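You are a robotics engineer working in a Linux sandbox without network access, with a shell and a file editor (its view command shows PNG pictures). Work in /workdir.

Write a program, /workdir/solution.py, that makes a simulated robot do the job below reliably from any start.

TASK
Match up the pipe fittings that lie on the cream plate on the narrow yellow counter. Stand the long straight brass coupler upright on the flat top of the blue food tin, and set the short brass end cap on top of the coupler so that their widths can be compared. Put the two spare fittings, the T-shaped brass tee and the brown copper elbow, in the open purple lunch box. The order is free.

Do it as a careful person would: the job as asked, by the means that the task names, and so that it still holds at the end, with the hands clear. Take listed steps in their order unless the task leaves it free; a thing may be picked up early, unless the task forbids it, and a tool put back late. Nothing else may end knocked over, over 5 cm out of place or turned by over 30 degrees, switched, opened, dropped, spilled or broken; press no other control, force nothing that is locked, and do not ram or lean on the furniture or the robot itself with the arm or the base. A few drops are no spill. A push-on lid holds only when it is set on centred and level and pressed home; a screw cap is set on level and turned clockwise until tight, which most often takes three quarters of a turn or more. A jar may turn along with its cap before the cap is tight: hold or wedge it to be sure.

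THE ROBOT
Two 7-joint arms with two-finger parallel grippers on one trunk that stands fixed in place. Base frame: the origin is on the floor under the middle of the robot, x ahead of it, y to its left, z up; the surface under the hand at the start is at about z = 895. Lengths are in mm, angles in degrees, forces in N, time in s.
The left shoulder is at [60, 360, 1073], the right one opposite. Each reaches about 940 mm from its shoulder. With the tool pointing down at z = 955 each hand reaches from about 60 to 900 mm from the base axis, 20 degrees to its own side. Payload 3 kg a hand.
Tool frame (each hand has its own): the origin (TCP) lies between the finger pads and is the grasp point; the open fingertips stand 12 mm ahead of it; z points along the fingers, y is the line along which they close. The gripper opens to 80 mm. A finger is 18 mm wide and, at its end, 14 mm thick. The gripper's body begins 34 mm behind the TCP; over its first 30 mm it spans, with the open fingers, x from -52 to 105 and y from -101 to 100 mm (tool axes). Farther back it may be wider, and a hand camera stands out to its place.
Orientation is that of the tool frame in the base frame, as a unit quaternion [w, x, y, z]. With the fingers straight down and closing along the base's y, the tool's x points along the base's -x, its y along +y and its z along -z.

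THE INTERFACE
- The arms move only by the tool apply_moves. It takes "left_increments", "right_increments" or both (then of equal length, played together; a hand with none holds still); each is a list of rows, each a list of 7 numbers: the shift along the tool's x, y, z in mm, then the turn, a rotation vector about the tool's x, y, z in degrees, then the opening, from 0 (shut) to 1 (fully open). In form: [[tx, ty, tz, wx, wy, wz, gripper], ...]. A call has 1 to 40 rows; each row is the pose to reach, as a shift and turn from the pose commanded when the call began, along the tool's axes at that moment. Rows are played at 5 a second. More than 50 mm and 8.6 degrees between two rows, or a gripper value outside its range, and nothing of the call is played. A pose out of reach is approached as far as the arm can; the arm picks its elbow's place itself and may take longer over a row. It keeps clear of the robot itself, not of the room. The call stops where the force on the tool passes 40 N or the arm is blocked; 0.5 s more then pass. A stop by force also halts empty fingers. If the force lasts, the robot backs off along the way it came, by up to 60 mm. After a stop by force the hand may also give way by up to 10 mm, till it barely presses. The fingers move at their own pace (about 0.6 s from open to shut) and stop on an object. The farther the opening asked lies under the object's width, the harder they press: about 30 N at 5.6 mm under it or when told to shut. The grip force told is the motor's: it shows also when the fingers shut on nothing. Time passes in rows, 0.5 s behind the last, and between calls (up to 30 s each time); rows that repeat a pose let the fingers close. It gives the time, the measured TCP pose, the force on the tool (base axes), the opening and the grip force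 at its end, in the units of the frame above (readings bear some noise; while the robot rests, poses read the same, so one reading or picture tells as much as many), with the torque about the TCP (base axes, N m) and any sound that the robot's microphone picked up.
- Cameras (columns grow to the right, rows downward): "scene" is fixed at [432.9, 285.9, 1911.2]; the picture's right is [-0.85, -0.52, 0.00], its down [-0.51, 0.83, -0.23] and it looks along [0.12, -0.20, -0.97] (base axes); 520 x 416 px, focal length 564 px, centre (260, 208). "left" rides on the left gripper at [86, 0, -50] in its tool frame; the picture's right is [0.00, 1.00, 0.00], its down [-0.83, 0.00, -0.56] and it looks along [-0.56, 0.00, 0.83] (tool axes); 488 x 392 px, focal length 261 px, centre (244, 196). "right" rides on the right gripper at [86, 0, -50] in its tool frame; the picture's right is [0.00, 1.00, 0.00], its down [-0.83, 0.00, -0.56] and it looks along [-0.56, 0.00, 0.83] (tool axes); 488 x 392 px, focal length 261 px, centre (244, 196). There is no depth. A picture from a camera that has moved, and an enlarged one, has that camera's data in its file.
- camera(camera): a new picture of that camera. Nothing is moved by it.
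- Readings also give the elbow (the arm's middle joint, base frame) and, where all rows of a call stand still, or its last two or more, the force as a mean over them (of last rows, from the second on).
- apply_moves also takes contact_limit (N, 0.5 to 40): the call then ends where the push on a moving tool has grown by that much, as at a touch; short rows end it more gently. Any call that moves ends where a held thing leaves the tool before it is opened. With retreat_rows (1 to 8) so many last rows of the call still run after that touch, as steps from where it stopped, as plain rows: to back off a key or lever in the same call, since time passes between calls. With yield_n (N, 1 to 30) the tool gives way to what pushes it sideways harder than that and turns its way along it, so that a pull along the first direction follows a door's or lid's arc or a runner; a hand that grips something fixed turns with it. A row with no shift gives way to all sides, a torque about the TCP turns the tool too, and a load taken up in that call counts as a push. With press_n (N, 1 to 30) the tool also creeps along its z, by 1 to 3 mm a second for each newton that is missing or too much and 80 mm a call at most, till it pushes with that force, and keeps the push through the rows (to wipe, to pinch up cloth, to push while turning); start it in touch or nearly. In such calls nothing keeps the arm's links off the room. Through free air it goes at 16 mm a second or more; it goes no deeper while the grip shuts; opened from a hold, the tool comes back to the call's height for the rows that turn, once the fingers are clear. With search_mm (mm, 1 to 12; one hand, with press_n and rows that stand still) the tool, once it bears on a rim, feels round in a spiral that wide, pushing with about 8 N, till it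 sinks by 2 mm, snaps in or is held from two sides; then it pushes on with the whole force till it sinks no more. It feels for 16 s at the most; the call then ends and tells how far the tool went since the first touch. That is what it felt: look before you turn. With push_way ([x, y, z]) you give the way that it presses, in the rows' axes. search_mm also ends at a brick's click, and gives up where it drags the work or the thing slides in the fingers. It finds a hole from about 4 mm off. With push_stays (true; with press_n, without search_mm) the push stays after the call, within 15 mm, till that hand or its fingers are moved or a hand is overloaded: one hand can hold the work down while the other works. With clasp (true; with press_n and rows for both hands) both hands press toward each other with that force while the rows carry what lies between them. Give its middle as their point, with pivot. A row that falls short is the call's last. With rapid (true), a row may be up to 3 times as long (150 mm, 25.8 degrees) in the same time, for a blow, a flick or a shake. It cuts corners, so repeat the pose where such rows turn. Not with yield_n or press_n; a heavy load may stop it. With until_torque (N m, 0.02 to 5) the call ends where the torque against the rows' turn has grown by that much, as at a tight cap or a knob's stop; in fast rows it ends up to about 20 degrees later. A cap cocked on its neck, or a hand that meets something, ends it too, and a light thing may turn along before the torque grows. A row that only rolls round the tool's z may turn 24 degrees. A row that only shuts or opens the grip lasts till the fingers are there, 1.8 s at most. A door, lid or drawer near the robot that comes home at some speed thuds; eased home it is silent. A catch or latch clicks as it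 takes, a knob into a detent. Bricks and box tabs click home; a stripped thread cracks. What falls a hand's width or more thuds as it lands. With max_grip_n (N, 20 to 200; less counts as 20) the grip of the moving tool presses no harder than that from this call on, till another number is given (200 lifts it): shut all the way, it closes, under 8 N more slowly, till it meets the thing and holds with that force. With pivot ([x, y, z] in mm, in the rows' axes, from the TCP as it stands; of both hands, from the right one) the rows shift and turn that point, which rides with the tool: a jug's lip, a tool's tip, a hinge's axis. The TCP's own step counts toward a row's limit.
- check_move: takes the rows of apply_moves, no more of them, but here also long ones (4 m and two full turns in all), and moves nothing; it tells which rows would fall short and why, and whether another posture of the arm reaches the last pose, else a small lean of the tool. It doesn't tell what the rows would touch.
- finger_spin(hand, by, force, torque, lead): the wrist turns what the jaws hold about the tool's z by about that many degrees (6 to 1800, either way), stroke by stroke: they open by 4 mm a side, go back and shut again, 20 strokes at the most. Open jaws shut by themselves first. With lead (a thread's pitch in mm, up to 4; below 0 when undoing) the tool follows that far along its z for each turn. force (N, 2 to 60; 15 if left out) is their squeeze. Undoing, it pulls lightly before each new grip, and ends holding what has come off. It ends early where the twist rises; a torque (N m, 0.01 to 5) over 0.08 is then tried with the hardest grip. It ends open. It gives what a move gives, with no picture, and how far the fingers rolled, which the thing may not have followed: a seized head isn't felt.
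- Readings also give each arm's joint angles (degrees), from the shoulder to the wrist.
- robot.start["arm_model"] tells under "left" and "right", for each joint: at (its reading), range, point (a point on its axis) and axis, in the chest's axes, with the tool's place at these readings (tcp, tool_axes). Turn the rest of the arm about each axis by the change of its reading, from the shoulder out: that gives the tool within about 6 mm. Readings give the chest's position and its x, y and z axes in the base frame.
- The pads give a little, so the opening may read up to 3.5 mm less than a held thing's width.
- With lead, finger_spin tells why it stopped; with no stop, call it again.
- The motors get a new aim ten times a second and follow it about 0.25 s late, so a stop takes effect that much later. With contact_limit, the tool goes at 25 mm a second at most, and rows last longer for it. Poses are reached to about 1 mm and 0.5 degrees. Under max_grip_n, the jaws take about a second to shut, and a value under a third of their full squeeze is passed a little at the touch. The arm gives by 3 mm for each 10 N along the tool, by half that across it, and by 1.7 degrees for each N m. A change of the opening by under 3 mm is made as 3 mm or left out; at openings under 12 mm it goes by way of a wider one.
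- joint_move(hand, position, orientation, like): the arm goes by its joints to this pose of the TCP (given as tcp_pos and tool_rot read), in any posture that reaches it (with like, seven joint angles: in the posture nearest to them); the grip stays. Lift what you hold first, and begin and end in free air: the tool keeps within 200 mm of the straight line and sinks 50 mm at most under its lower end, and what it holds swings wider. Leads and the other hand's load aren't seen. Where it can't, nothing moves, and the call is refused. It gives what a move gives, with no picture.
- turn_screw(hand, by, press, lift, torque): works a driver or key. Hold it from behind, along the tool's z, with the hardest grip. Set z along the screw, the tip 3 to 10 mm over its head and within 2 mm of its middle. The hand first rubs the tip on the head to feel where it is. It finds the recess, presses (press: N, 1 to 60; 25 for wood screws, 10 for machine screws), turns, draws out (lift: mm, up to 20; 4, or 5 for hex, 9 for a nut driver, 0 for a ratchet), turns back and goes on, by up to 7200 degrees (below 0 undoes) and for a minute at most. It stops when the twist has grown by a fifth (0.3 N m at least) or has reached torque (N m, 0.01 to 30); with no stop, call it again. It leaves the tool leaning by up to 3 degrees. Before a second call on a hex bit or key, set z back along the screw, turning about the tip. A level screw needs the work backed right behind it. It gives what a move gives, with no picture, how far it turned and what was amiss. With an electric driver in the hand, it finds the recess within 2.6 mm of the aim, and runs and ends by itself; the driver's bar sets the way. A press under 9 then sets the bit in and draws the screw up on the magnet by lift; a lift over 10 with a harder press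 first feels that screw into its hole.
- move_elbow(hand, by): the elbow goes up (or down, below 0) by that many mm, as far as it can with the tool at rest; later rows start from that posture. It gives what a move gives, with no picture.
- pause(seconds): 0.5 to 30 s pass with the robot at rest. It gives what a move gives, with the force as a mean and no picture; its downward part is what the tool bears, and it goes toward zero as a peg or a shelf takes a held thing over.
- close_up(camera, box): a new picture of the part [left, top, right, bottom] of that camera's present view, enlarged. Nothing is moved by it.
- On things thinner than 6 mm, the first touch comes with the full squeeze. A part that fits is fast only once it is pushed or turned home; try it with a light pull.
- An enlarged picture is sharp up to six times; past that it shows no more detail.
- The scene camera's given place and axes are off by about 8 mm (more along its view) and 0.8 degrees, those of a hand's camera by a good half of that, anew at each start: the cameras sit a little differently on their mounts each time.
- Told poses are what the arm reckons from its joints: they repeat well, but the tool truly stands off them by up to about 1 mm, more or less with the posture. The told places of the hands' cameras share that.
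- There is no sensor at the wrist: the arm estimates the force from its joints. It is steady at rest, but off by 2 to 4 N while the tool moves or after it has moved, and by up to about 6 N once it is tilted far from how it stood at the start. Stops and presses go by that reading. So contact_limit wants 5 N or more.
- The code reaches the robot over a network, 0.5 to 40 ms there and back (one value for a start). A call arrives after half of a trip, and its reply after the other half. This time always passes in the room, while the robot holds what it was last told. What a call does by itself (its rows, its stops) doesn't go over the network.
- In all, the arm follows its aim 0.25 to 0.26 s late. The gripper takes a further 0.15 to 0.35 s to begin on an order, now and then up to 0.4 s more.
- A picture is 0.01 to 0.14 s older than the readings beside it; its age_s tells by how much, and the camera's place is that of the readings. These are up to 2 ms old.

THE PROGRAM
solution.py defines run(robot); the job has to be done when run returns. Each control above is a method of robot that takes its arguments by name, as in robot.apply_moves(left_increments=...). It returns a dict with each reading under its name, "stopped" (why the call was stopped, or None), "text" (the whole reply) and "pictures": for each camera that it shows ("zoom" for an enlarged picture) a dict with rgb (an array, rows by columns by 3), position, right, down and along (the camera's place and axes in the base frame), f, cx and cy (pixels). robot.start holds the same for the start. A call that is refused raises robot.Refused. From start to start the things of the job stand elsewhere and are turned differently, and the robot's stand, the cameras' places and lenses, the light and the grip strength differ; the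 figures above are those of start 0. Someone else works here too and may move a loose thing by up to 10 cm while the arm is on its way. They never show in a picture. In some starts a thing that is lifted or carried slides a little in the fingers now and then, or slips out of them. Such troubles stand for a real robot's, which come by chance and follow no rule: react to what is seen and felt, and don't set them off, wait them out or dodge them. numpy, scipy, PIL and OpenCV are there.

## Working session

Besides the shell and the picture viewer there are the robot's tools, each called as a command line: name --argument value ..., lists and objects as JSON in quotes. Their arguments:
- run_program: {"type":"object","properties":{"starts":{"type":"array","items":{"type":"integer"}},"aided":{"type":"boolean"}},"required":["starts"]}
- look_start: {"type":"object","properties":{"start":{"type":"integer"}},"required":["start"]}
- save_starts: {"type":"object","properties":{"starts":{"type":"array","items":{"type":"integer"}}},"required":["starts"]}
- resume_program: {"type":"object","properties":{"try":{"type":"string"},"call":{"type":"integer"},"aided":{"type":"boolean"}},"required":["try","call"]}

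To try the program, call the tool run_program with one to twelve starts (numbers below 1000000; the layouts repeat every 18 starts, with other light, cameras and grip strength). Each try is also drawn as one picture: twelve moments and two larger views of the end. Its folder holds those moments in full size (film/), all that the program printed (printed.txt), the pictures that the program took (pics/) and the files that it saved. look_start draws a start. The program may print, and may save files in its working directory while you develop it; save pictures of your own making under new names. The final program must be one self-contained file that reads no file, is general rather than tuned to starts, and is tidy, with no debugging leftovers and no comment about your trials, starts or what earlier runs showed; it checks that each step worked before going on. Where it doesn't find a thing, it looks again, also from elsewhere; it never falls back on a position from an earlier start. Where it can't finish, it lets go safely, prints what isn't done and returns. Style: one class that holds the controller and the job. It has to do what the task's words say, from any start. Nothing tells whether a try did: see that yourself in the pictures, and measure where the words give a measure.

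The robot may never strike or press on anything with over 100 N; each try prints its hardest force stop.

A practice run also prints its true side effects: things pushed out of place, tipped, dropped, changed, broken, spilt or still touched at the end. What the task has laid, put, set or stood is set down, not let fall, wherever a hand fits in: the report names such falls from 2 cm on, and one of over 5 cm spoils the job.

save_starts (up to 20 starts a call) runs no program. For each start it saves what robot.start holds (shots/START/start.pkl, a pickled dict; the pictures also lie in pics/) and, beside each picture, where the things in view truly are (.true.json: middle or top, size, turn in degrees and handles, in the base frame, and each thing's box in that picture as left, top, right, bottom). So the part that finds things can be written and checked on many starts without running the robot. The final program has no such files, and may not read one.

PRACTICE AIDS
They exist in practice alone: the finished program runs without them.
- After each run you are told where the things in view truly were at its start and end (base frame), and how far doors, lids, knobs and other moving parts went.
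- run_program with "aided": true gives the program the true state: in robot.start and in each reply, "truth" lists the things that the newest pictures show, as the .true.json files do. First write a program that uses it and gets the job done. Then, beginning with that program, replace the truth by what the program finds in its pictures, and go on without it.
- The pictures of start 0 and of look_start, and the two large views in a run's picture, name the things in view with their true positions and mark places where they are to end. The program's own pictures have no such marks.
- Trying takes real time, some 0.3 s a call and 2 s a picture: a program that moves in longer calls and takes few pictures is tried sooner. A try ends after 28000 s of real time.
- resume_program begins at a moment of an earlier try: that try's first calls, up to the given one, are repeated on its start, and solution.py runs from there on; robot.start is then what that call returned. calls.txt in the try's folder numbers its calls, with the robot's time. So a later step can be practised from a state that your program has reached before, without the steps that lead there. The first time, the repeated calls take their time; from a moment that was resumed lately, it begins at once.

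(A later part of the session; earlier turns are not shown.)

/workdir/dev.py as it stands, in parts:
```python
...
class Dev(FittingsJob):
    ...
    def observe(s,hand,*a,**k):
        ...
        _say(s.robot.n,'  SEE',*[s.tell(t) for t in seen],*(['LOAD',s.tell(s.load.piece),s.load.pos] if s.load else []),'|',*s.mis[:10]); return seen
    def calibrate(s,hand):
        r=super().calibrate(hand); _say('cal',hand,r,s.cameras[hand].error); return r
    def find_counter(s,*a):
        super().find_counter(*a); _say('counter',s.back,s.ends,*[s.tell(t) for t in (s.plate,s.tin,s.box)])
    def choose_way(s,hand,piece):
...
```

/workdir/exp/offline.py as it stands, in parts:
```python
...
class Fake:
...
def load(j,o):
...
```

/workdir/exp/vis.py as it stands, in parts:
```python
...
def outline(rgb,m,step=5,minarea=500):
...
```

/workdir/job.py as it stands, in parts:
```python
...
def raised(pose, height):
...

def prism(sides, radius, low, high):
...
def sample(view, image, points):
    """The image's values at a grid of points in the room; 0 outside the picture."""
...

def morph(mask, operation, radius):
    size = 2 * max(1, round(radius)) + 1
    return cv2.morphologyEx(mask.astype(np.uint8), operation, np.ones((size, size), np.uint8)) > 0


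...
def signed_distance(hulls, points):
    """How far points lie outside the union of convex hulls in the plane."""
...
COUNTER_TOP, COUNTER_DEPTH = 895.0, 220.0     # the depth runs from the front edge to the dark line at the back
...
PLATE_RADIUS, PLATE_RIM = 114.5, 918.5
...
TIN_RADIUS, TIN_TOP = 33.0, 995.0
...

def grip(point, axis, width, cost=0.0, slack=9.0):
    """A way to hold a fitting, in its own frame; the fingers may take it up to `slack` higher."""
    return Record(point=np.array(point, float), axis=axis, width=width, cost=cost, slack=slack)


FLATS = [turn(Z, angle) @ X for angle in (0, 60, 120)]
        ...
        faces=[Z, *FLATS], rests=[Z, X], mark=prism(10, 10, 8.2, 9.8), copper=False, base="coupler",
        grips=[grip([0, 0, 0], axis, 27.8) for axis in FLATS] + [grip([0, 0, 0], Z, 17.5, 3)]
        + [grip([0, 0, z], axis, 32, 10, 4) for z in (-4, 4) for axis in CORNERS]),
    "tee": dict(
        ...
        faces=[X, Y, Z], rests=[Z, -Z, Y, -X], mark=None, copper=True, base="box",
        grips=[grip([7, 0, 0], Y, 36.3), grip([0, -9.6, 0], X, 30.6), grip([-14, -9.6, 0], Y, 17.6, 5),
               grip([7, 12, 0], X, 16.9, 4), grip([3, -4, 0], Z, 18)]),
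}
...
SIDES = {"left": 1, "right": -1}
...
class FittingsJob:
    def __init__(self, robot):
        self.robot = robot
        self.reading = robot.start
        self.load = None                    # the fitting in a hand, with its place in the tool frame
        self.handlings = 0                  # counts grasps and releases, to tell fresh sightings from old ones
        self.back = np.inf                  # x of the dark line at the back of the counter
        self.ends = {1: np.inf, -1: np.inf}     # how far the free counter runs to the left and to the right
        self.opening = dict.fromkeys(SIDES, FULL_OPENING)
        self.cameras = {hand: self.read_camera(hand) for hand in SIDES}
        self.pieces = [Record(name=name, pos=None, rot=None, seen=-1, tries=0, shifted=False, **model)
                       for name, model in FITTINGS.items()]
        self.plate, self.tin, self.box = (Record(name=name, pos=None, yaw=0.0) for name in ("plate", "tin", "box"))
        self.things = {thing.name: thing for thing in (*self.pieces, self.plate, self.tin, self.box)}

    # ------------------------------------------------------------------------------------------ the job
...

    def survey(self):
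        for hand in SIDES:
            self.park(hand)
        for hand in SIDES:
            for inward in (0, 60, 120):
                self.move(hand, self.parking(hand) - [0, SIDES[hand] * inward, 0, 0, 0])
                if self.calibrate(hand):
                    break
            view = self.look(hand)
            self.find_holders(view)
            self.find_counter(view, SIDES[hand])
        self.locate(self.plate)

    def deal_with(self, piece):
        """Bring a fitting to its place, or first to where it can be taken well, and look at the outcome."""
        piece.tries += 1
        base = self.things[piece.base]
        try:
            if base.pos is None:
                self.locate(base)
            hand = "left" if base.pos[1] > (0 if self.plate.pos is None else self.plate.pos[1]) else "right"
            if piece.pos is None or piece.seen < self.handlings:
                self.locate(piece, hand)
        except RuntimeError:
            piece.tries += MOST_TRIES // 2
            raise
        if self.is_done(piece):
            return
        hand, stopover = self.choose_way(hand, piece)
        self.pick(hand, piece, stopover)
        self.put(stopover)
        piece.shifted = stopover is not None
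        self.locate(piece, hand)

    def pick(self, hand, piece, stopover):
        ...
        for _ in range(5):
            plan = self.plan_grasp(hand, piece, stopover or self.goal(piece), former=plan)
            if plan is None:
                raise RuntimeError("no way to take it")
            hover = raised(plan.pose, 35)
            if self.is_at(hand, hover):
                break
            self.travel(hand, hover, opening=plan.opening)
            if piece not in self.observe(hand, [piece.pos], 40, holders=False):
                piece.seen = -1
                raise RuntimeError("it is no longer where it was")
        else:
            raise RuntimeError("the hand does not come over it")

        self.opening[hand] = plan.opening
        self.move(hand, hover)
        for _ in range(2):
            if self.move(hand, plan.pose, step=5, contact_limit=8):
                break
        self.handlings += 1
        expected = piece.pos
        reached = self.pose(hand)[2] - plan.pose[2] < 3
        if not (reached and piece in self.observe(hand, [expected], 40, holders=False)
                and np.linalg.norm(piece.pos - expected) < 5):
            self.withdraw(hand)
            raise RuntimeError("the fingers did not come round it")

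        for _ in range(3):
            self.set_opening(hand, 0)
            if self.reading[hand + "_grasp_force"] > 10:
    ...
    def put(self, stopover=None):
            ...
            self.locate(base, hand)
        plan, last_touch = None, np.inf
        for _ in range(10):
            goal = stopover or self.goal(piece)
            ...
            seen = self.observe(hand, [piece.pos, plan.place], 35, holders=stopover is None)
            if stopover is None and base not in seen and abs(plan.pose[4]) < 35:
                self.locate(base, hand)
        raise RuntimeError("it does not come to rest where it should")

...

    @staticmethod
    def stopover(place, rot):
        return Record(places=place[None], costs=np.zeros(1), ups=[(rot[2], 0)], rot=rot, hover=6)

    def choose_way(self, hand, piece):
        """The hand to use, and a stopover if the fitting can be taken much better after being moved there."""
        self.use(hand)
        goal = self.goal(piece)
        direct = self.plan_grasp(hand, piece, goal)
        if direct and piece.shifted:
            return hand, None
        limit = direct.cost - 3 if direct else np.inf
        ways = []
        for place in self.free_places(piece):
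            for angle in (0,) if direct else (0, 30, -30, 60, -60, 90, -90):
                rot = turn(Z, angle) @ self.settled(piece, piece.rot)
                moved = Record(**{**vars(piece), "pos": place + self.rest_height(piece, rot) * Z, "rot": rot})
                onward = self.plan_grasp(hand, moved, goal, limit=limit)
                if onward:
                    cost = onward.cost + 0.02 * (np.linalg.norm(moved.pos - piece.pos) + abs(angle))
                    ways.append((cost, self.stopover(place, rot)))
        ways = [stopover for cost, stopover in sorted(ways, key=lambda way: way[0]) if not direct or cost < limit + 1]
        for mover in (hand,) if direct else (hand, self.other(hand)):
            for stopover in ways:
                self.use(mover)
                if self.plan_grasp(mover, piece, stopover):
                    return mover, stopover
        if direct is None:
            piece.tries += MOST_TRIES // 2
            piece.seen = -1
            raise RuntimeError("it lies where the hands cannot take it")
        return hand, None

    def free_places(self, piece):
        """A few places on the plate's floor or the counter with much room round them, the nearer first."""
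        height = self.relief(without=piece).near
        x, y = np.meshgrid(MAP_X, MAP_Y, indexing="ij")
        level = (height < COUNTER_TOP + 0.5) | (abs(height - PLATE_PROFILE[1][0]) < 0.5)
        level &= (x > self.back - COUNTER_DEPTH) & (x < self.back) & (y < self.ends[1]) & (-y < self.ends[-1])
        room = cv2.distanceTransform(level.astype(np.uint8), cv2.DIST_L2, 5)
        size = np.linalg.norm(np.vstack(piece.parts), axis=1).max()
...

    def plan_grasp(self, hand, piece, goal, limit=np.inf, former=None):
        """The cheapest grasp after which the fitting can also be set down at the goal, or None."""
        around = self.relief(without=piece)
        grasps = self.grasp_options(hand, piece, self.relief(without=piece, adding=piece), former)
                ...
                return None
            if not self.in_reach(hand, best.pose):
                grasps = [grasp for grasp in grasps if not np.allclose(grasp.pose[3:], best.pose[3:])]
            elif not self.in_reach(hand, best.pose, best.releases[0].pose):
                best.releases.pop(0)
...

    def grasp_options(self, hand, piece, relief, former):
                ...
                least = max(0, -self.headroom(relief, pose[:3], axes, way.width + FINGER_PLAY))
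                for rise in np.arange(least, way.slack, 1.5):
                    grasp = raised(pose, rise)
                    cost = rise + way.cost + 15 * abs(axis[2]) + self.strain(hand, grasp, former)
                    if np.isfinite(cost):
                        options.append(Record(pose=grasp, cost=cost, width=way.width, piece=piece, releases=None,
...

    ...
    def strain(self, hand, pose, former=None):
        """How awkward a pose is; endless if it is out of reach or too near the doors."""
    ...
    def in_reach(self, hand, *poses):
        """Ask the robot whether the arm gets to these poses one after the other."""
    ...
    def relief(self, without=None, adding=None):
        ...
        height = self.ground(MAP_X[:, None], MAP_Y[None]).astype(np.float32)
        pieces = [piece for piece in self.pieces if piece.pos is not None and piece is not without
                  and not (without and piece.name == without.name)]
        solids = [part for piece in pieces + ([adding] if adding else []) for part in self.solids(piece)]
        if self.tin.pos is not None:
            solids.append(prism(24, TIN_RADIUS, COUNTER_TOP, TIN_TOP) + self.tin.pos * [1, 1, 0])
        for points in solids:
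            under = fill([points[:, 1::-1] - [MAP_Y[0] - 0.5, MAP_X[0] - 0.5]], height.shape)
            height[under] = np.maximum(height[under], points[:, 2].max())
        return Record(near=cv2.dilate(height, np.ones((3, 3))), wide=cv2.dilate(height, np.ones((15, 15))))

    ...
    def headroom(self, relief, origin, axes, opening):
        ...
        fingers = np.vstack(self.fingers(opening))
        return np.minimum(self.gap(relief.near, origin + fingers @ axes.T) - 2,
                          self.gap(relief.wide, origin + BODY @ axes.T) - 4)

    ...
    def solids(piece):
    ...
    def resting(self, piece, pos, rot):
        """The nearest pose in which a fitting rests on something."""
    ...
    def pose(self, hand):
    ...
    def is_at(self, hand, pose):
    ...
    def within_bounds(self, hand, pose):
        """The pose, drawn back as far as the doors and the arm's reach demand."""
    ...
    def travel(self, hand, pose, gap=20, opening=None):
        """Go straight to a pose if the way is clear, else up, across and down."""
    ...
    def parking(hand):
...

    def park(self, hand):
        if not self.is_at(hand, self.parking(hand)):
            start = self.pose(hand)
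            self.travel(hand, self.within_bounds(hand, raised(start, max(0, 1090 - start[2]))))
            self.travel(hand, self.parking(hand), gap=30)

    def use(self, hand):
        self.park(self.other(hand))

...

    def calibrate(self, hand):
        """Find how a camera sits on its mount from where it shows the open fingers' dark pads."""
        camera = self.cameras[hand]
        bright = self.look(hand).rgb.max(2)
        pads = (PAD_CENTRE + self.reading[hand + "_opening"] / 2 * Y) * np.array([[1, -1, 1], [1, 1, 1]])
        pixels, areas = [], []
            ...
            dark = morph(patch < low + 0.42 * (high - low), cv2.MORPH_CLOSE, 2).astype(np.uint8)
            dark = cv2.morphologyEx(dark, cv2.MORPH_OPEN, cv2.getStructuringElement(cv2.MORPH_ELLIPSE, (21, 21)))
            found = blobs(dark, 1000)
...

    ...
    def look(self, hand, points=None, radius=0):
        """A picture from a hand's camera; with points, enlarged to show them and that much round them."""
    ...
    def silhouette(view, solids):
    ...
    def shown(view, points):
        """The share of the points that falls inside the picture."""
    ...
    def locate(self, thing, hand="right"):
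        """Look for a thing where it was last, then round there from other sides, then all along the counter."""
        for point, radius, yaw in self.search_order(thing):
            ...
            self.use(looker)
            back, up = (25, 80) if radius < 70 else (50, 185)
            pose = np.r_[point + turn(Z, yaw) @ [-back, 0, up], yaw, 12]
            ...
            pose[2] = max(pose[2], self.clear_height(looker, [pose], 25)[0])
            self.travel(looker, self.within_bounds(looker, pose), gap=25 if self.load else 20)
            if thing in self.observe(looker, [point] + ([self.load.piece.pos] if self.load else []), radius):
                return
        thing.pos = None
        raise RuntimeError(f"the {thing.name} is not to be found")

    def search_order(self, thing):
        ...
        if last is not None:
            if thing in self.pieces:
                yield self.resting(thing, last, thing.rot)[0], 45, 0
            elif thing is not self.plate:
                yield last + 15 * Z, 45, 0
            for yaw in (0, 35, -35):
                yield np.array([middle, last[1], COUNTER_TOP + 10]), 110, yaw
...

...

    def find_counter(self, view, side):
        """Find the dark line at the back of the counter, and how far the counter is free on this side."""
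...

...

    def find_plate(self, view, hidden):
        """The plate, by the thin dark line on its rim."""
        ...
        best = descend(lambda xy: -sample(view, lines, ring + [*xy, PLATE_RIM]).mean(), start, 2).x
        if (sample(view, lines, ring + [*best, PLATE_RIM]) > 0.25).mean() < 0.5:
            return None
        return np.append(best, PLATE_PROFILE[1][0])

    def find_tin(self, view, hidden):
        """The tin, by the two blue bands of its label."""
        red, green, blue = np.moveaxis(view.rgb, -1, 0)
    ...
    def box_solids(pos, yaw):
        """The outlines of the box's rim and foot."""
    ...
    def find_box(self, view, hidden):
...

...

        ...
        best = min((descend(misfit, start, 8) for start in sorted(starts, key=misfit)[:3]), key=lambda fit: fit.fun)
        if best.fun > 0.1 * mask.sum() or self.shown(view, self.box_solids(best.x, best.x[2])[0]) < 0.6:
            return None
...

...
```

View /workdir/pics/z.png

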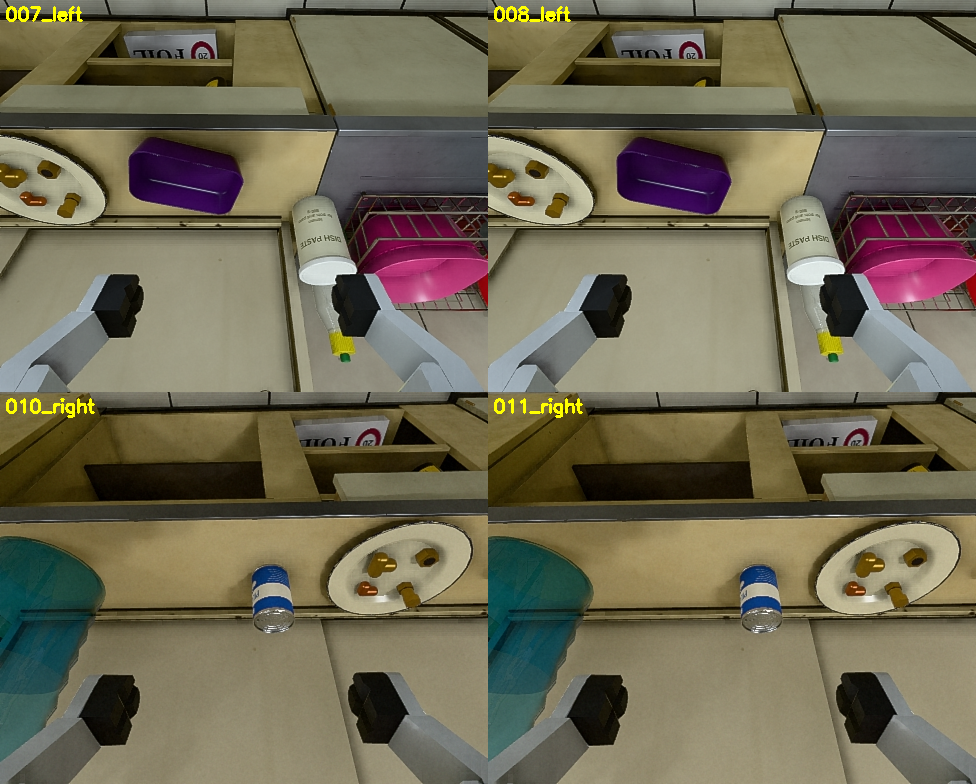

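```bash
cd /workdir/exp; cat > runpics.py <<'E'
from offline import *
import json,glob,os
from PIL import Image
def pic(path):
    d=json.load(open(path[:-4]+'.json')); d['rgb']=np.array(Image.open(path).convert('RGB')); return d
if __name__=='__main__':
    print(json.load(open('/workdir/runs/007_start3/pics/007_left.json')))
    print([os.path.basename(f) for f in sorted(glob.glob('/workdir/runs/007_start3/pics/*_left.png'))])
    out=pickle.load(open('/workdir/runs/006_start6/out.pkl','rb'))
    print([(o['tag'],o['cam'],o['op'],o['pose'][0].round()) for o in out[:8]])
E
python3 runpics.py; python3 offline.py 6 7 8 9 10 11 12 13 14 15 16 17 | grep -E "plate|tin|box|over"
```

```text
{'position': [384.4, 310.3, 1226.2], 'right': [-0.0053, 1.0, 0.0002], 'down': [0.6528, 0.0033, 0.7575], 'along': [0.7575, 0.0041, -0.6528], 'f': 261.2, 'cx': 244.0, 'cy': 196.0, 'age_s': 0.028}
['000_left.png', '007_left.png', '008_left.png', '212_left.png', '248_left.png', '269_left.png', '273_left.png', '284_left.png', '287_left.png', '315_left.png', '344_left.png', '429_left.png']
[('survey', 'left', 80.2, array([ 574.,   49., 1080.])), ('plate', 'left', 80.2, array([ 574.,   49., 1080.])), ('fl', 'left', 80.2, array([ 574.,   49., 1080.])), ('fr', 'left', 80.2, array([ 574.,   49., 1080.])), ('pre', 'left', 50.9, array([588.,  23., 972.])), ('pre2', 'left', 50.9, array([598.,  24., 952.])), ('gripped', 'left', 40.7, array([598.,  24., 922.])), ('lifted', 'left', 40.7, array([598.,  24., 972.]))]
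('box', 'overfull') 20 mean [ 1.3 -0.7  0.2] max [3.7 2.8 1.3]
('cap', 'held over') 12 mean [-0.4 -0.1 -0.3  0.1  0.9  4.5] max [ 1.5  1.   1.2  1.6  3.1 10. ]
('cap', 'plate') 24 mean [ 0.5 -0.4 -1.2 -1.1  0.8  7. ] max [ 2.   2.2  1.7  2.3  1.3 12. ]
('coupler', 'held over') 12 mean [-0.7 -0.1  0.5  0.   1.3  7.8] max [ 1.3  1.2  1.2  0.3  2.  15. ]
('coupler', 'over') 12 mean [-0.5 -0.1  0.8 -0.1  0.1  3.9] max [1.5 1.4 2.1 0.7 1.  7. ]
('coupler', 'plate') 24 mean [ 0.2 -0.5  0.1  0.6  0.4 12. ] max [ 2.6  2.2  0.5  1.5  1.1 16. ]
('elbow', 'held over') 12 mean [ 0.5  0.2 -0.4  0.3  0.   8.6] max [ 1.6  1.   1.2  1.2  2.5 12. ]
('elbow', 'plate') 12 mean [ 0.3 -0.9 -0.3 -0.1  0.4  3. ] max [2.5 2.9 0.6 0.8 0.6 5. ]
('plate', 'overfull') 2 mean [-4.5 -2.3  0. ] max [4.6 2.5 0. ]
('plate', 'survey') 48 mean [1.2 0.3 0. ] max [2.8 3.  0. ]
('tee', 'held over') 12 mean [ 0.6 -0.  -0.3  0.   0.8  7.6] max [ 1.2  1.2  0.8  0.8  2.4 14. ]
('tee', 'over') 4 mean [ 2.1 -0.1 -1.  -0.3  1.3 13.8] max [ 2.6  1.2  1.4  1.   1.5 27. ]
('tee', 'plate') 12 mean [ 0.3 -1.1 -0.7 -0.8  0.2  7.9] max [ 2.2  2.5  1.1  1.3  0.4 12. ]
('tin', 'overfull') 24 mean [ 0.  -0.1  0. ] max [1.3 1.3 0. ]
('tin', 'survey') 4 mean [0.2 0.2 0. ] max [1.3 1.  0. ]
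{'survey': 0.08, 'plate': 0.61, 'pre': 0.03, 'pre2': 0.03, 'gripped': 0.08, 'lifted': 0.06, 'overfull': 0.06, 'over': 0.05, 'low': 0.07, 'left': 0.15}
```

```bash
cd /workdir/exp; cat > calchk.py <<'E'
from runpics import *
j=J.FittingsJob(Fake(pickle.load(open('/workdir/shots/3/start.pkl','rb'))))
def cal(rgb,h='left'):
    j.look=lambda hand: J.Record(rgb=cv2.GaussianBlur(rgb.astype(np.float32),(0,0),0.8))
    j.cameras[h].error=np.zeros(4); return j.calibrate(h), j.cameras[h].error
ims={n:pic(f'/workdir/runs/007_start3/pics/{n}_left.png')['rgb'] for n in ('000','007','212')}
for n in ims: print(n,cal(ims[n]))
print('max',cal(np.maximum(ims['000'],ims['007'])),cal(np.maximum(ims['212'],ims['007'])),cal(np.max(list(ims.values()),0)))
cv2.imwrite('../pics/z.png',np.vstack([cv2.resize(im[250:370,60:430,::-1],None,fx=2.5,fy=2.5) for im in ims.values()]))
E
python3 calchk.py
```

```text
000 (True, array([ 3.6,  0.8, -9. ,  1.2]))
007 (True, array([ 3.4,  1.4, -8.1,  1.6]))
212 (True, array([ 2.5, -0. , -8.6,  0. ]))
max (True, array([ 2.6, -0.1, -8.6,  0.1])) (True, array([ 2.6, -0.1, -8.6,  0.1])) (True, array([ 2.6, -0.1, -8.6,  0.1]))
```

View /workdir/pics/z.png

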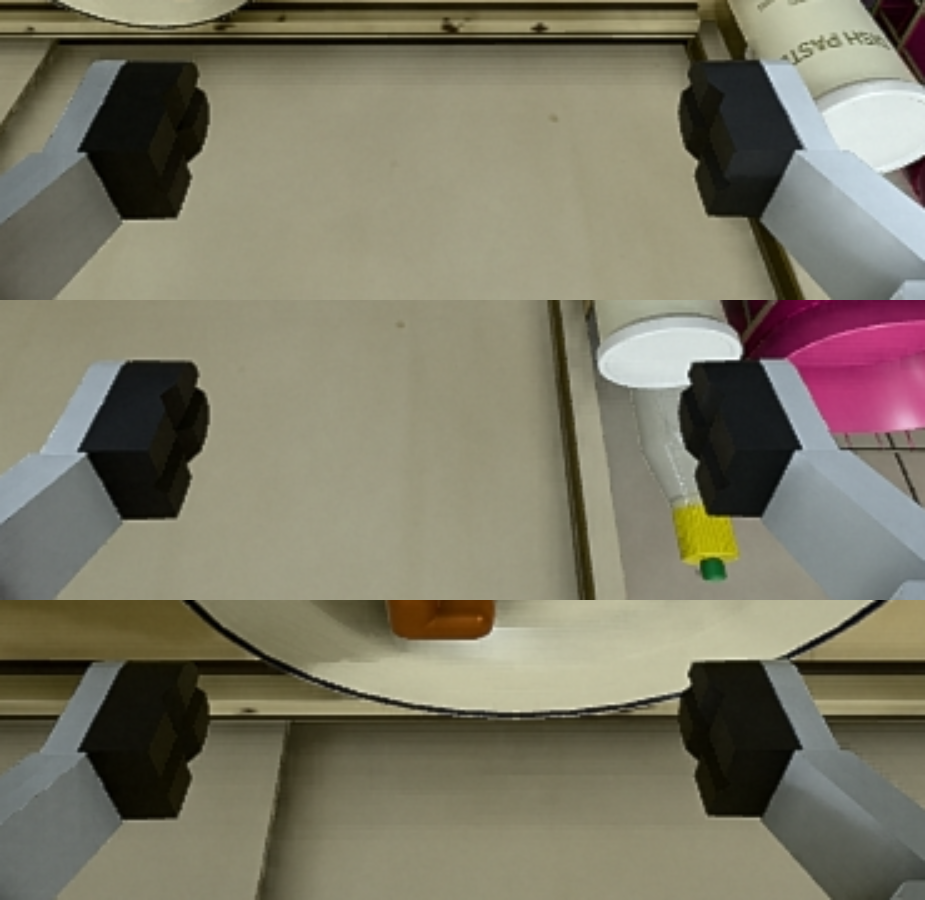

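```bash
cd /workdir/exp; cat > cnt.py <<'E'
from runpics import *
def view_of(p):
    return J.Record(origin=np.array(p['position']),axes=np.c_[p['right'],p['down'],p['along']],focal=p['f'],centre=np.array([p['cx'],p['cy']]),rgb=cv2.GaussianBlur(p['rgb'].astype(np.float32),(0,0),0.8))
rows=[]
for f,px,py in (('007_start3/pics/008_left',724,-50),('007_start3/pics/011_right',724,-50),('007_start0/pics/008_left',674,50),('007_start0/pics/011_right',674,50),('007_start0/pics/013_right',674,50),('007_start3/pics/013_right',724,-50)):
    v=view_of(pic(f'/workdir/runs/{f}.png'))
    xs,ys=np.arange(px-140.,px+190),np.arange(py-650.,py+650)
    g=np.stack(np.broadcast_arrays(xs[:,None],ys,895.),-1)
    im=J.sample(v,v.rgb,g).astype(np.uint8)[...,::-1].copy()
    for x in (106,137,-117): cv2.line(im,(0,x+140),(30,x+140),(0,0,255))
    rows.append(im)
cv2.imwrite('../pics/z.png',cv2.resize(np.vstack(rows),None,fx=.75,fy=.75,interpolation=cv2.INTER_AREA))
E
python3 cnt.py
```

```text
(no output)
```

View /workdir/pics/z.png

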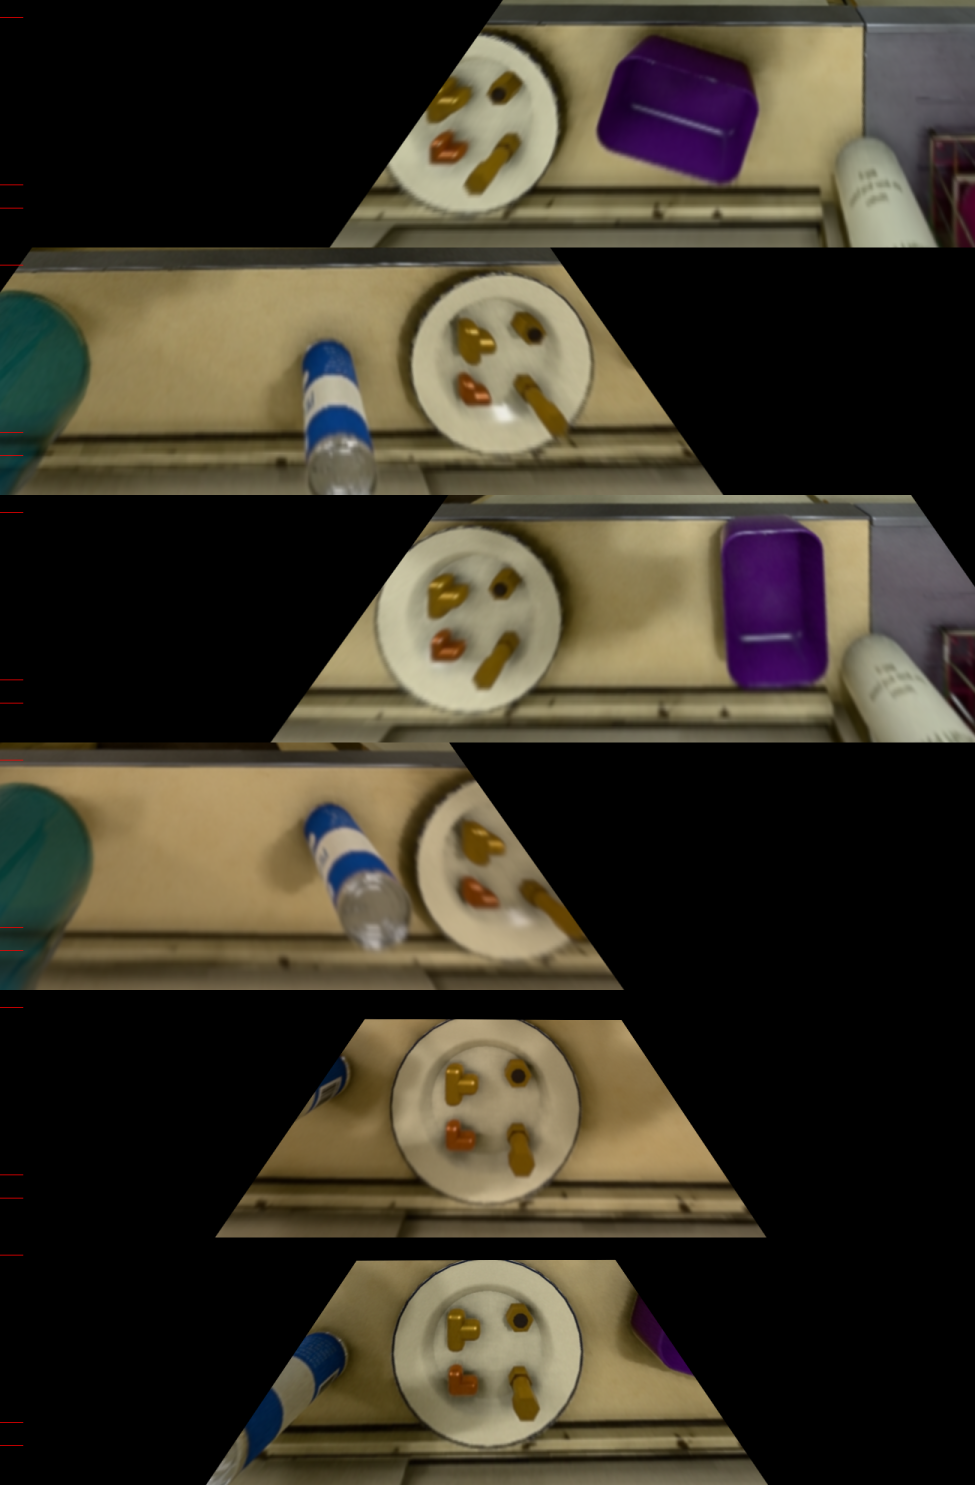

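```bash
cd /workdir; cp job.py job_v1.py; cat > patch1.py <<'E'
import re
s=open('job.py').read()
def rep(a,b,n=1):
    global s
    assert s.count(a)==n,(s.count(a),a)
    s=s.replace(a,b)
def between(a,b,new):
    global s
    i=s.index(a); k=s.index(b,i); s=s[:i]+new+s[k:]

rep('slack=9.0','slack=11.0')
rep('grip([-14, -9.6, 0], Y, 17.6, 5)','grip([-15.5, -9.6, 0], Y, 17.6, 5)')
rep('grip([7, 12, 0], X, 16.9, 4)','grip([7, 13.5, 0], X, 16.9, 4)')

between('    def survey(self):','    def deal_with(','''    def survey(self):
        """Calibrate the cameras, and find the holders, the counter's bounds and the fittings."""
        views = {}
        for hand in SIDES:
            self.use(hand)
            self.travel(hand, self.parking(hand) - [0, 120 * SIDES[hand], 0, 0, 0])
            pictures = [self.robot.start["pictures"][hand]["rgb"], self.look(hand).rgb]
            self.park(hand)
            if not self.calibrate(hand, pictures + [self.look(hand).rgb]):
                print(f"The {hand} camera could not be calibrated; its data are taken as given.")
            views[hand] = self.look(hand)
            self.find_holders(views[hand])
            self.find_back(views[hand])
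        for hand, view in views.items():
            self.find_end(view, SIDES[hand])
        self.find_back(self.look(self.locate(self.plate)))

''')

rep('''            if piece not in self.observe(hand, [piece.pos], 40, holders=False):
                piece.seen = -1
                raise RuntimeError("it is no longer where it was")
''','''            expected = piece.pos
            if piece not in self.observe(hand, [expected], 40, holders=False):
                piece.seen = -1
                raise RuntimeError("it is no longer where it was")
            if self.lies_on(piece, self.plate) and np.linalg.norm(piece.pos - expected) < 6:
                self.displace(self.plate, (piece.pos - expected) * [1, 1, 0], without=piece)
''')
rep('''        plan, last_touch = None, np.inf
''','''        plan, last_touch, second_looks = None, np.inf, 2
''')
rep('''            if stopover is None and base not in seen and abs(plan.pose[4]) < 35:
                self.locate(base, hand)
''','''            if stopover is None and base not in seen and second_looks:
                second_looks -= 1
                self.locate(base, hand)
''')
rep('''onward = self.plan_grasp(hand, moved, goal, limit=limit)''','''onward = self.plan_grasp(hand, moved, goal, limit=limit, ask=False)''')
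rep('''    def plan_grasp(self, hand, piece, goal, limit=np.inf, former=None):
        """The cheapest grasp after which the fitting can also be set down at the goal, or None."""
''','''    def plan_grasp(self, hand, piece, goal, limit=np.inf, former=None, ask=True):
        """The cheapest grasp after which the fitting can also be set down at the goal, or None.

        With `ask`, the robot has to confirm that it reaches both poses.
        """
''')
rep('''            if not self.in_reach(hand, best.pose):''','''            if ask and not self.in_reach(hand, best.pose):''')
rep('''            elif not self.in_reach(hand, best.pose, best.releases[0].pose):''','''            elif ask and not self.in_reach(hand, best.pose, best.releases[0].pose):''')
rep('''        pieces = [piece for piece in self.pieces if piece.pos is not None and piece is not without
                  and not (without and piece.name == without.name)]
''','''        pieces = [piece for piece in self.pieces if piece.pos is not None and not (without and piece.name == without.name)]
''')
rep('near=cv2.dilate(height, np.ones((3, 3)))','near=cv2.dilate(height, np.ones((7, 7)))')
rep('origin + fingers @ axes.T) - 2,','origin + fingers @ axes.T) - 1,')
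rep('''        room = cv2.distanceTransform(level.astype(np.uint8), cv2.DIST_L2, 5)''','''        room = cv2.distanceTransform(level.astype(np.uint8), cv2.DIST_L2, 5) + 2''')

between('    def park(self, hand):','    def use(','''    def park(self, hand):
        start = self.pose(hand)
        if start[2] < 1085:
            self.travel(hand, self.within_bounds(hand, raised(start, 1090 - start[2])))
        if not self.is_at(hand, self.parking(hand)):
            self.travel(hand, self.parking(hand), gap=30)

''')
rep('''    def calibrate(self, hand):
        """Find how a camera sits on its mount from where it shows the open fingers' dark pads."""
        camera = self.cameras[hand]
        bright = self.look(hand).rgb.max(2)
''','''    def calibrate(self, hand, pictures):
        """Find how a camera sits on its mount from the open fingers' pads, which alone are dark in all pictures."""
        camera = self.cameras[hand]
        bright = np.max(pictures, axis=(0, 3)).astype(np.float32)
''')
rep('''        """Look for a thing where it was last, then round there from other sides, then all along the counter."""''',
    '''        """Look for a thing where it was last, then round there, then all along the counter; give the hand that sees it."""''')
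rep("back, up = (25, 80) if radius < 70 else (50, 185)","back, up = (25, 80) if radius < 70 else (60, 185)")
rep('''            self.travel(looker, self.within_bounds(looker, pose), gap=25 if self.load else 20)
            if thing in self.observe(looker, [point] + ([self.load.piece.pos] if self.load else []), radius):
                return
''','''            self.travel(looker, self.within_bounds(looker, pose), gap=25 if self.load else 20)
            if thing in self.observe(looker, [point] + ([self.load.piece.pos] if self.load else []), radius):
                return looker
''')
rep('''            if thing in self.pieces:
                yield self.resting(thing, last, thing.rot)[0], 45, 0
            elif thing is not self.plate:
                yield last + 15 * Z, 45, 0
''','''            if thing is self.plate or (thing in self.pieces and self.lies_on(thing, self.plate)):
                yield self.plate.pos + 5 * Z, 100, 0
            if thing in self.pieces:
                yield self.resting(thing, last, thing.rot)[0], 45, 0
            elif thing is not self.plate:
                yield last + 15 * Z, 45, 0
''')
between('    def find_counter(self, view, side):','    def find_plate(','''    @staticmethod
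    def counter_grid(view):
        """Points on the counter's level round a camera, and which of them are yellow and how bright."""
        xs, ys = np.arange(500.0, 900), view.origin[1] + np.arange(-300.0, 300, 2)
        grid = np.stack(np.broadcast_arrays(xs[:, None], ys, COUNTER_TOP), -1)
        red, green, blue = np.moveaxis(sample(view, view.rgb, grid), -1, 0)
        return grid, (green > 0.72 * red) & (green < 1.04 * red) & (blue < 0.8 * green), red

    def find_back(self, view):
        """Find the dark line at the back of the counter."""
        grid, yellow, brightness = self.counter_grid(view)
        rows = np.flatnonzero(yellow.sum(1) > 0.3 * yellow.sum(1).max())
        if len(rows) < COUNTER_DEPTH / 2:
            return
        middle = rows[0] + int(COUNTER_DEPTH / 2)
        columns = yellow[middle:middle + 40].mean(0) > 0.9
        if columns.sum() > 15:
            profile = np.median(brightness[middle:, columns], axis=1)
            dark = np.flatnonzero(profile < 0.5 * np.median(profile[:40]))
            if len(dark):
                self.back = grid[middle + dark[0], 0, 0]

    def find_end(self, view, side):
        """Find how far the counter is free on this side: up to where things stand that are not the job's."""
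        grid, yellow, _ = self.counter_grid(view)
        holders = [holder for holder in self.holders if holder.pos is not None]
        known = view.fingers | morph(self.silhouette(view, [self.bulk(holder) for holder in holders]), cv2.MORPH_DILATE, 8)
        foreign = ~yellow & (sample(view, known.astype(np.float32), grid) < 0.5)
        inside = abs(grid[:, 0, 0] - (self.back - COUNTER_DEPTH / 2)) < COUNTER_DEPTH / 2 - 20
        if inside.any():
            blocked = morph(foreign[inside].mean(0)[None] > 0.15, cv2.MORPH_OPEN, 3)[0]
            outward = side * grid[0, :, 1]
            outermost = max(side * pos[1] for pos in [view.origin] + [holder.pos for holder in holders])
            self.ends[side] = min(outward[blocked & (outward > outermost)], default=outward.max())

    def bulk(self, holder):
        """Points whose convex hull is a holder's outline."""
        if holder is self.box:
            return np.vstack(self.box_solids(holder.pos, holder.yaw))
        radius, top = (TIN_RADIUS, TIN_TOP) if holder is self.tin else (PLATE_RADIUS, PLATE_RIM)
        return prism(24, radius, COUNTER_TOP, top) + holder.pos * [1, 1, 0]

    def lies_on(self, piece, holder):
        if piece.pos is None or holder.pos is None or (self.load and self.load.piece is piece):
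            return False
        return signed_distance([self.bulk(holder)[:, :2]], piece.pos[None, :2])[0] < 0

    def displace(self, holder, shift, without=None):
        """Shift a holder on the map, and with it the fittings on it."""
        for piece in self.pieces:
            if piece is not without and self.lies_on(piece, holder):
                piece.pos = piece.pos + shift
                if np.linalg.norm(shift) > 8:
                    piece.seen = -1
        holder.pos = holder.pos + shift

    def find_holders(self, view):
        """Update the plate, the tin and the box from a whole picture; give those that it shows."""
        hidden = view.fingers
        if self.load:
            hidden = hidden | self.silhouette(view, self.solids(self.load.piece))
        seen = []
        for holder, finder in zip(self.holders, (self.find_plate, self.find_tin, self.find_box)):
            pos = finder(view, hidden)
            if pos is None:
                continue
            if holder.pos is not None and np.linalg.norm(pos - holder.pos) > 8:
                self.displace(holder, pos - holder.pos)
            holder.pos = pos
            seen.append(holder)
        return seen

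''')
rep('''        if (sample(view, lines, ring + [*best, PLATE_RIM]) > 0.25).mean() < 0.5:
            return None
''','''        if (sample(view, lines, ring + [*best, PLATE_RIM]) > 0.25).mean() < 0.5:
            return None
        if self.plate.pos is not None and np.linalg.norm(best - self.plate.pos[:2]) < 12:
            if self.shown(view, ring[0] + [*best, PLATE_RIM]) < 0.9:
                return self.plate.pos
''')
rep("self.box_solids(best.x, best.x[2])[0]) < 0.6:","self.box_solids(best.x, best.x[2])[0]) < 0.45:")
rep('''            solids.append(prism(24, TIN_RADIUS, COUNTER_TOP, TIN_TOP) + self.tin.pos * [1, 1, 0])
''','''            solids.append(self.bulk(self.tin))
''')
rep('''        self.plate, self.tin, self.box = (Record(name=name, pos=None, yaw=0.0) for name in ("plate", "tin", "box"))
        self.things = {thing.name: thing for thing in (*self.pieces, self.plate, self.tin, self.box)}
''','''        self.holders = [Record(name=name, pos=None, yaw=0.0) for name in ("plate", "tin", "box")]
        self.plate, self.tin, self.box = self.holders
        self.things = {thing.name: thing for thing in self.pieces + self.holders}
''')
open('job.py','w').write(s)
d=open('dev.py').read()
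d=d.replace("def calibrate(s,hand):\n        r=super().calibrate(hand);","def calibrate(s,hand,p):\n        r=super().calibrate(hand,p);")
d=d.replace("def find_counter(s,*a):\n        super().find_counter(*a);","def find_back(s,*a):\n        super().find_back(*a);")
open('dev.py','w').write(d)
E
python3 patch1.py; cd exp; cat > cnt2.py <<'E'
from runpics import *
from cnt import view_of
for run,px,py in (('007_start3',724,-50),('007_start0',674,50)):
    j=J.FittingsJob(Fake(pickle.load(open('/workdir/shots/0/start.pkl','rb')))); vs={}
    for f in ('008_left','011_right','013_right'):
        v=view_of(pic(f'/workdir/runs/{run}/pics/{f}.png')); v.fingers=np.zeros(v.rgb.shape[:2],bool); vs[f]=v
        j.back=np.inf; j.find_holders(v); j.find_back(v); print(f,j.back-px)
    j.find_end(vs['008_left'],1); j.find_end(vs['011_right'],-1); print(j.ends[1]-py,-j.ends[-1]-py)
for s in range(6,18):
    out=pickle.load(open(f'/workdir/runs/006_start{s}/out.pkl','rb')); r=[]
    for o in out[:-1]:
        if o['tag']=='survey':
            j.back=np.inf; j.find_back(view_of(o['pic'])); r.append(j.back-o['truth']['enamel plate']['centre'][0])
    print(s,np.array(r))
E
python3 cnt2.py; python3 plan.py
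```

```text
008_left inf
011_right 106.0
013_right 106.0
476.4 -532.5
008_left 118.0
011_right 114.0
013_right 116.0
489.9 -529.9
6 [ 98.  99. 115. 113.]
7 [113. 110.  95.  96.]
8 [108. 107. 111. 109.]
9 [ 95.  95. 103. 100.]
10 [116. 114. 107. 106.]
11 [111. 109. 108. 108.]
12 [111. 110. 107. 107.]
13 [108. 107. 114. 114.]
14 [107. 106. 106. 105.]
15 [115. 114.  96.  96.]
16 [109. 108. 110. 107.]
17 [104. 105. 103. 104.]
coupler direct (array([-0.9, -0.5,  9.9, 30. , 12. ]), 35.0, np.float64(0.8)) stop None 0.6
    release [ 641.  -164.  1025.9    0.    12. ] 0.2 True
cap direct (array([  0.9,  -0.5,  14.5, -30. , -12. ]), 38.8, np.float64(11.2)) stop ('right', array([ 37.5, -11.5,  -8.2]), np.float64(0.0)) 0.6
cap direct (array([-0.5, -0.3,  5.2, 30. ,  6. ]), 38.8, np.float64(0.7)) stop None 0.2
    release [ 641.5 -164.  1050.4    0.     6. ] 0.0 True
tee direct (array([  1. ,   0. ,  10.6,   0. , -12. ]), 51.3, np.float64(7.0)) stop ('left', array([  7.5,  15.5, -11. ]), np.float64(0.0)) 0.6
tee direct (array([0., 0., 5., 0., 0.]), 51.3, np.float64(1.0)) stop None 0.2
    release [604.  414.3 915.  -30.    0. ] 0.8 True
elbow direct (array([-16.5,  -9.6,  11.5,   0. ,  12. ]), 28.6, np.float64(12.5)) stop ('left', array([-22.5,  16.5,  -9. ]), np.float64(0.0)) 0.6
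elbow direct (array([7., 0., 5., 0., 0.]), 47.3, np.float64(0.5)) stop None 0.2
    release [675.  417.7 913.    0.    0. ] 0.4 True

coupler direct (array([-0.9, -0.5,  9.9, 30. , 12. ]), 35.0, np.float64(1.0)) stop None 0.6
    release [ 792.  -221.  1025.9    0.    12. ] 0.3 True
cap direct (array([  1.3,  -0.8,  13.8, 150. ,  18. ]), 38.8, np.float64(12.0)) stop ('right', array([ 37.5, -11.5,  -8.2]), np.float64(0.0)) 0.6
cap direct (array([-0.5, -0.3,  5.2, 30. ,  6. ]), 38.8, np.float64(1.4)) stop None 0.2
    release [ 792.5 -221.  1050.4    0.     6. ] 0.7 True
tee direct (array([ 0. ,  0. , 12.6,  0. ,  0. ]), 51.3, np.float64(8.5)) stop ('left', array([  7.5,  15.5, -11. ]), np.float64(0.0)) 0.7
tee direct (array([0., 0., 5., 0., 0.]), 51.3, np.float64(0.6)) stop None 0.2
    release [747. 157. 915.   0.   0.] 0.4 True
elbow direct (array([-16.5,  -9.6,  11.5,   0. ,  12. ]), 28.6, np.float64(14.1)) stop ('left', array([-42.5,  36.5,  -9. ]), np.float64(0.0)) 1.0
elbow direct (array([  0. ,  -9.6,   5. , -90. ,   0. ]), 41.6, np.float64(2.7)) stop None 0.3
    release [770.6 203.  913.    0.    0. ] 0.6 True
```

```bash
cd /workdir; cat > pt.py <<'E'
s=open('/workdir/job.py').read()
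def rep(a,b,n=1):
    global s
    assert s.count(a)==n,(s.count(a),a)
    s=s.replace(a,b)
def between(a,b,new):
    global s
    i=s.index(a); k=s.index(b,i); s=s[:i]+new+s[k:]
def save(): open('/workdir/job.py','w').write(s)
E
cat > p.py <<'E'
from pt import *
rep('''        grips=[grip([0, 0, 0], axis, 27.8) for axis in FLATS] + [grip([0, 0, 0], Z, 17.5, 3)]
''','''        grips=[grip(aside * np.cross(Z, axis), axis, 27.8, 0.3 * abs(aside)) for axis in FLATS for aside in (0, -5, 5)]
        + [grip([0, 0, 0], Z, 17.5, 3)]
''')
rep('''                for rise in np.arange(least, way.slack, 1.5):
                    grasp = raised(pose, rise)
                    cost = rise + way.cost + 15 * abs(axis[2]) + self.strain(hand, grasp, former)
''','''                if least > way.slack + 2:
                    continue
                for rise in np.arange(min(least, way.slack), way.slack + 0.1, 1.5):
                    grasp = raised(pose, rise)
                    cost = (rise + 4 * max(0, least - rise) + way.cost + 15 * abs(axis[2])
                            + self.strain(hand, grasp, former))
''')
rep('''        return Record(near=cv2.dilate(height, np.ones((7, 7))), wide=cv2.dilate(height, np.ones((15, 15))))''',
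'''        return Record(near=cv2.dilate(height, disc(3)), wide=cv2.dilate(height, disc(7)))''')
rep('''def morph(''','''def disc(radius):
    return cv2.getStructuringElement(cv2.MORPH_ELLIPSE, (2 * radius + 1,) * 2)


def morph(''')
rep("cv2.getStructuringElement(cv2.MORPH_ELLIPSE, (21, 21))","disc(10)")
rep("profile < 0.5 * np.median","profile < 0.6 * np.median")
save()
E
python3 p.py; cd exp; python3 cnt2.py | head -8; python3 plan.py; cd ..; cat job.py dev.py > solution.py
```

```text
008_left inf
011_right -114.0
013_right 104.0
476.4 -532.5
008_left 116.0
011_right 112.0
013_right 115.0
489.9 -529.9
coupler direct (array([-0.9, -0.5,  9.9, 30. , 12. ]), 35.0, np.float64(0.8)) stop None 0.6
    release [ 641.  -164.  1025.9    0.    12. ] 0.2 True
cap direct (array([  0.9,  -0.5,  14.3, -30. , -12. ]), 38.8, np.float64(11.0)) stop ('right', array([ 28.5, -11.5,  -8.2]), np.float64(0.0)) 0.9
cap direct (array([-0.5, -0.3,  5.2, 30. ,  6. ]), 38.8, np.float64(0.7)) stop None 0.2
    release [ 641.5 -164.  1050.4    0.     6. ] 0.0 True
tee direct (array([  1. ,   0. ,  10.3,   0. , -12. ]), 51.3, np.float64(6.6)) stop ('left', array([  7.5,  13.5, -11. ]), np.float64(0.0)) 0.7
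tee direct (array([0., 0., 5., 0., 0.]), 51.3, np.float64(1.0)) stop None 0.2
    release [604.  414.3 915.  -30.    0. ] 0.8 True
elbow direct (array([ 6.5,  0. , 15.9,  0. ,  6. ]), 47.3, np.float64(11.1)) stop ('left', array([-21.5,  15.5,  -9. ]), np.float64(0.0)) 0.7
elbow direct (array([7., 0., 5., 0., 0.]), 47.3, np.float64(0.5)) stop None 0.2
    release [675.  417.7 913.    0.    0. ] 0.4 True

coupler direct (array([-0.9, -0.5,  9.9, 30. , 12. ]), 35.0, np.float64(1.0)) stop None 0.6
    release [ 792.  -221.  1025.9    0.    12. ] 0.3 True
cap direct (array([  5.7,  -3.3,  11.8, 150. ,  18. ]), 38.8, np.float64(11.5)) stop ('right', array([  1.5, -21.5,  -8.2]), np.float64(0.0)) 0.9
cap direct (array([ -0.5,   0.3,   5.2, -30. ,   6. ]), 38.8, np.float64(1.4)) stop None 0.2
    release [ 792.5 -221.  1050.4    0.     6. ] 0.7 True
tee direct (array([-0.5,  0. , 12.8,  0. ,  6. ]), 51.3, np.float64(8.0)) stop ('left', array([  7.5,  13.5, -11. ]), np.float64(0.0)) 0.8
tee direct (array([0., 0., 5., 0., 0.]), 51.3, np.float64(0.8)) stop None 0.2
    release [747. 157. 915.   0.   0.] 0.4 True
elbow direct (array([-16.5,  -9.6,  11. ,   0. ,  12. ]), 28.6, np.float64(13.6)) stop ('left', array([-42.5,  34.5,  -9. ]), np.float64(0.0)) 1.0
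elbow direct (array([  0. ,  -9.6,   5. , -90. ,   0. ]), 41.6, np.float64(2.9)) stop None 0.3
    release [770.6 203.  913.    0.    0. ] 0.6 True
```

```bash
cd /workdir; cat > p.py <<'E'
from pt import *
rep('slack=11.0','slack=8.5')
rep("27.8, 0.3 * abs(aside)) for axis in FLATS for aside in (0, -5, 5)]","27.8, 0.3 * abs(aside), 10.5) for axis in FLATS for aside in (0, -5, 5)]")
rep('Y, 17.6, 5)','Y, 17.6, 4)')
between('''        """Find the dark line at the back of the counter."""''','    def find_end(','''        """Find the dark line at the back of the counter, where its long stretches of plain yellow end."""
        grid, yellow, brightness = self.counter_grid(view)
        plain = yellow & (brightness > 0.7 * cv2.morphologyEx(brightness, cv2.MORPH_CLOSE, np.ones((31, 1))))
        stretches = cv2.morphologyEx(plain.astype(np.uint8), cv2.MORPH_OPEN, np.ones((171, 1)), borderValue=0)
        ends = stretches[:-1] > stretches[1:]
        if ends.any(0).sum() > 15:
            self.back = np.median(grid[ends.argmax(0), 0, 0][ends.any(0)])

''')
save()
E
python3 p.py; cd exp; python3 cnt2.py; python3 plan.py | grep -v release; cd ..; cat job.py dev.py > solution.py
```

```text
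008_left 108.0
011_right 106.0
013_right 103.0
478.4 -532.5
008_left 114.0
011_right 112.0
013_right 113.0
489.9 -529.9
6 [ 96.  96. 114. 113.]
7 [112.  109.5  98.  100. ]
8 [106. 105. 111. 108.]
9 [ 95.   95.  103.5 101. ]
10 [113. 111. 104. 103.]
11 [109. 108. 107. 107.]
12 [110. 110. 106. 106.]
13 [105. 105. 111. 111.]
14 [105. 104. 106. 106.]
15 [114. 113.  94.  94.]
16 [108. 107. 109. 106.]
17 [102. 103. 102. 103.]
coupler direct (array([-0.9, -0.5,  9.9, 30. , 12. ]), 35.0, np.float64(0.8)) stop None 0.7
cap direct (array([  0.9,  -0.5,  14.3, -30. , -12. ]), 38.8, np.float64(11.0)) stop ('right', array([ 28.5, -11.5,  -8.2]), np.float64(0.0)) 1.0
cap direct (array([-0.5, -0.3,  5.2, 30. ,  6. ]), 38.8, np.float64(0.7)) stop None 0.3
tee direct (array([  1. ,   0. ,  10.3,   0. , -12. ]), 51.3, np.float64(6.6)) stop ('left', array([  7.5,  13.5, -11. ]), np.float64(0.0)) 0.8
tee direct (array([0., 0., 5., 0., 0.]), 51.3, np.float64(1.0)) stop None 0.2
elbow direct (array([-16.5,  -9.6,  11. ,   0. ,  12. ]), 28.6, np.float64(11.0)) stop ('left', array([-21.5,  15.5,  -9. ]), np.float64(0.0)) 0.7
elbow direct (array([7., 0., 5., 0., 0.]), 47.3, np.float64(0.5)) stop None 0.2

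coupler direct (array([-0.9, -0.5,  9.9, 30. , 12. ]), 35.0, np.float64(1.0)) stop None 0.7
cap direct (array([  5.7,  -3.3,  11.8, 150. ,  18. ]), 38.8, np.float64(11.5)) stop ('right', array([  1.5, -21.5,  -8.2]), np.float64(0.0)) 1.0
cap direct (array([ -0.5,   0.3,   5.2, -30. ,   6. ]), 38.8, np.float64(1.4)) stop None 0.2
tee direct (array([-0.5,  0. , 12.8,  0. ,  6. ]), 51.3, np.float64(8.0)) stop ('left', array([  7.5,  13.5, -11. ]), np.float64(0.0)) 0.8
tee direct (array([0., 0., 5., 0., 0.]), 51.3, np.float64(0.8)) stop None 0.2
elbow direct (array([-16.5,  -9.6,  11. ,   0. ,  12. ]), 28.6, np.float64(12.6)) stop ('left', array([-42.5,  34.5,  -9. ]), np.float64(0.0)) 1.0
elbow direct (array([  0. ,  -9.6,   5. , -90. ,   0. ]), 41.6, np.float64(2.9)) stop None 0.3
```

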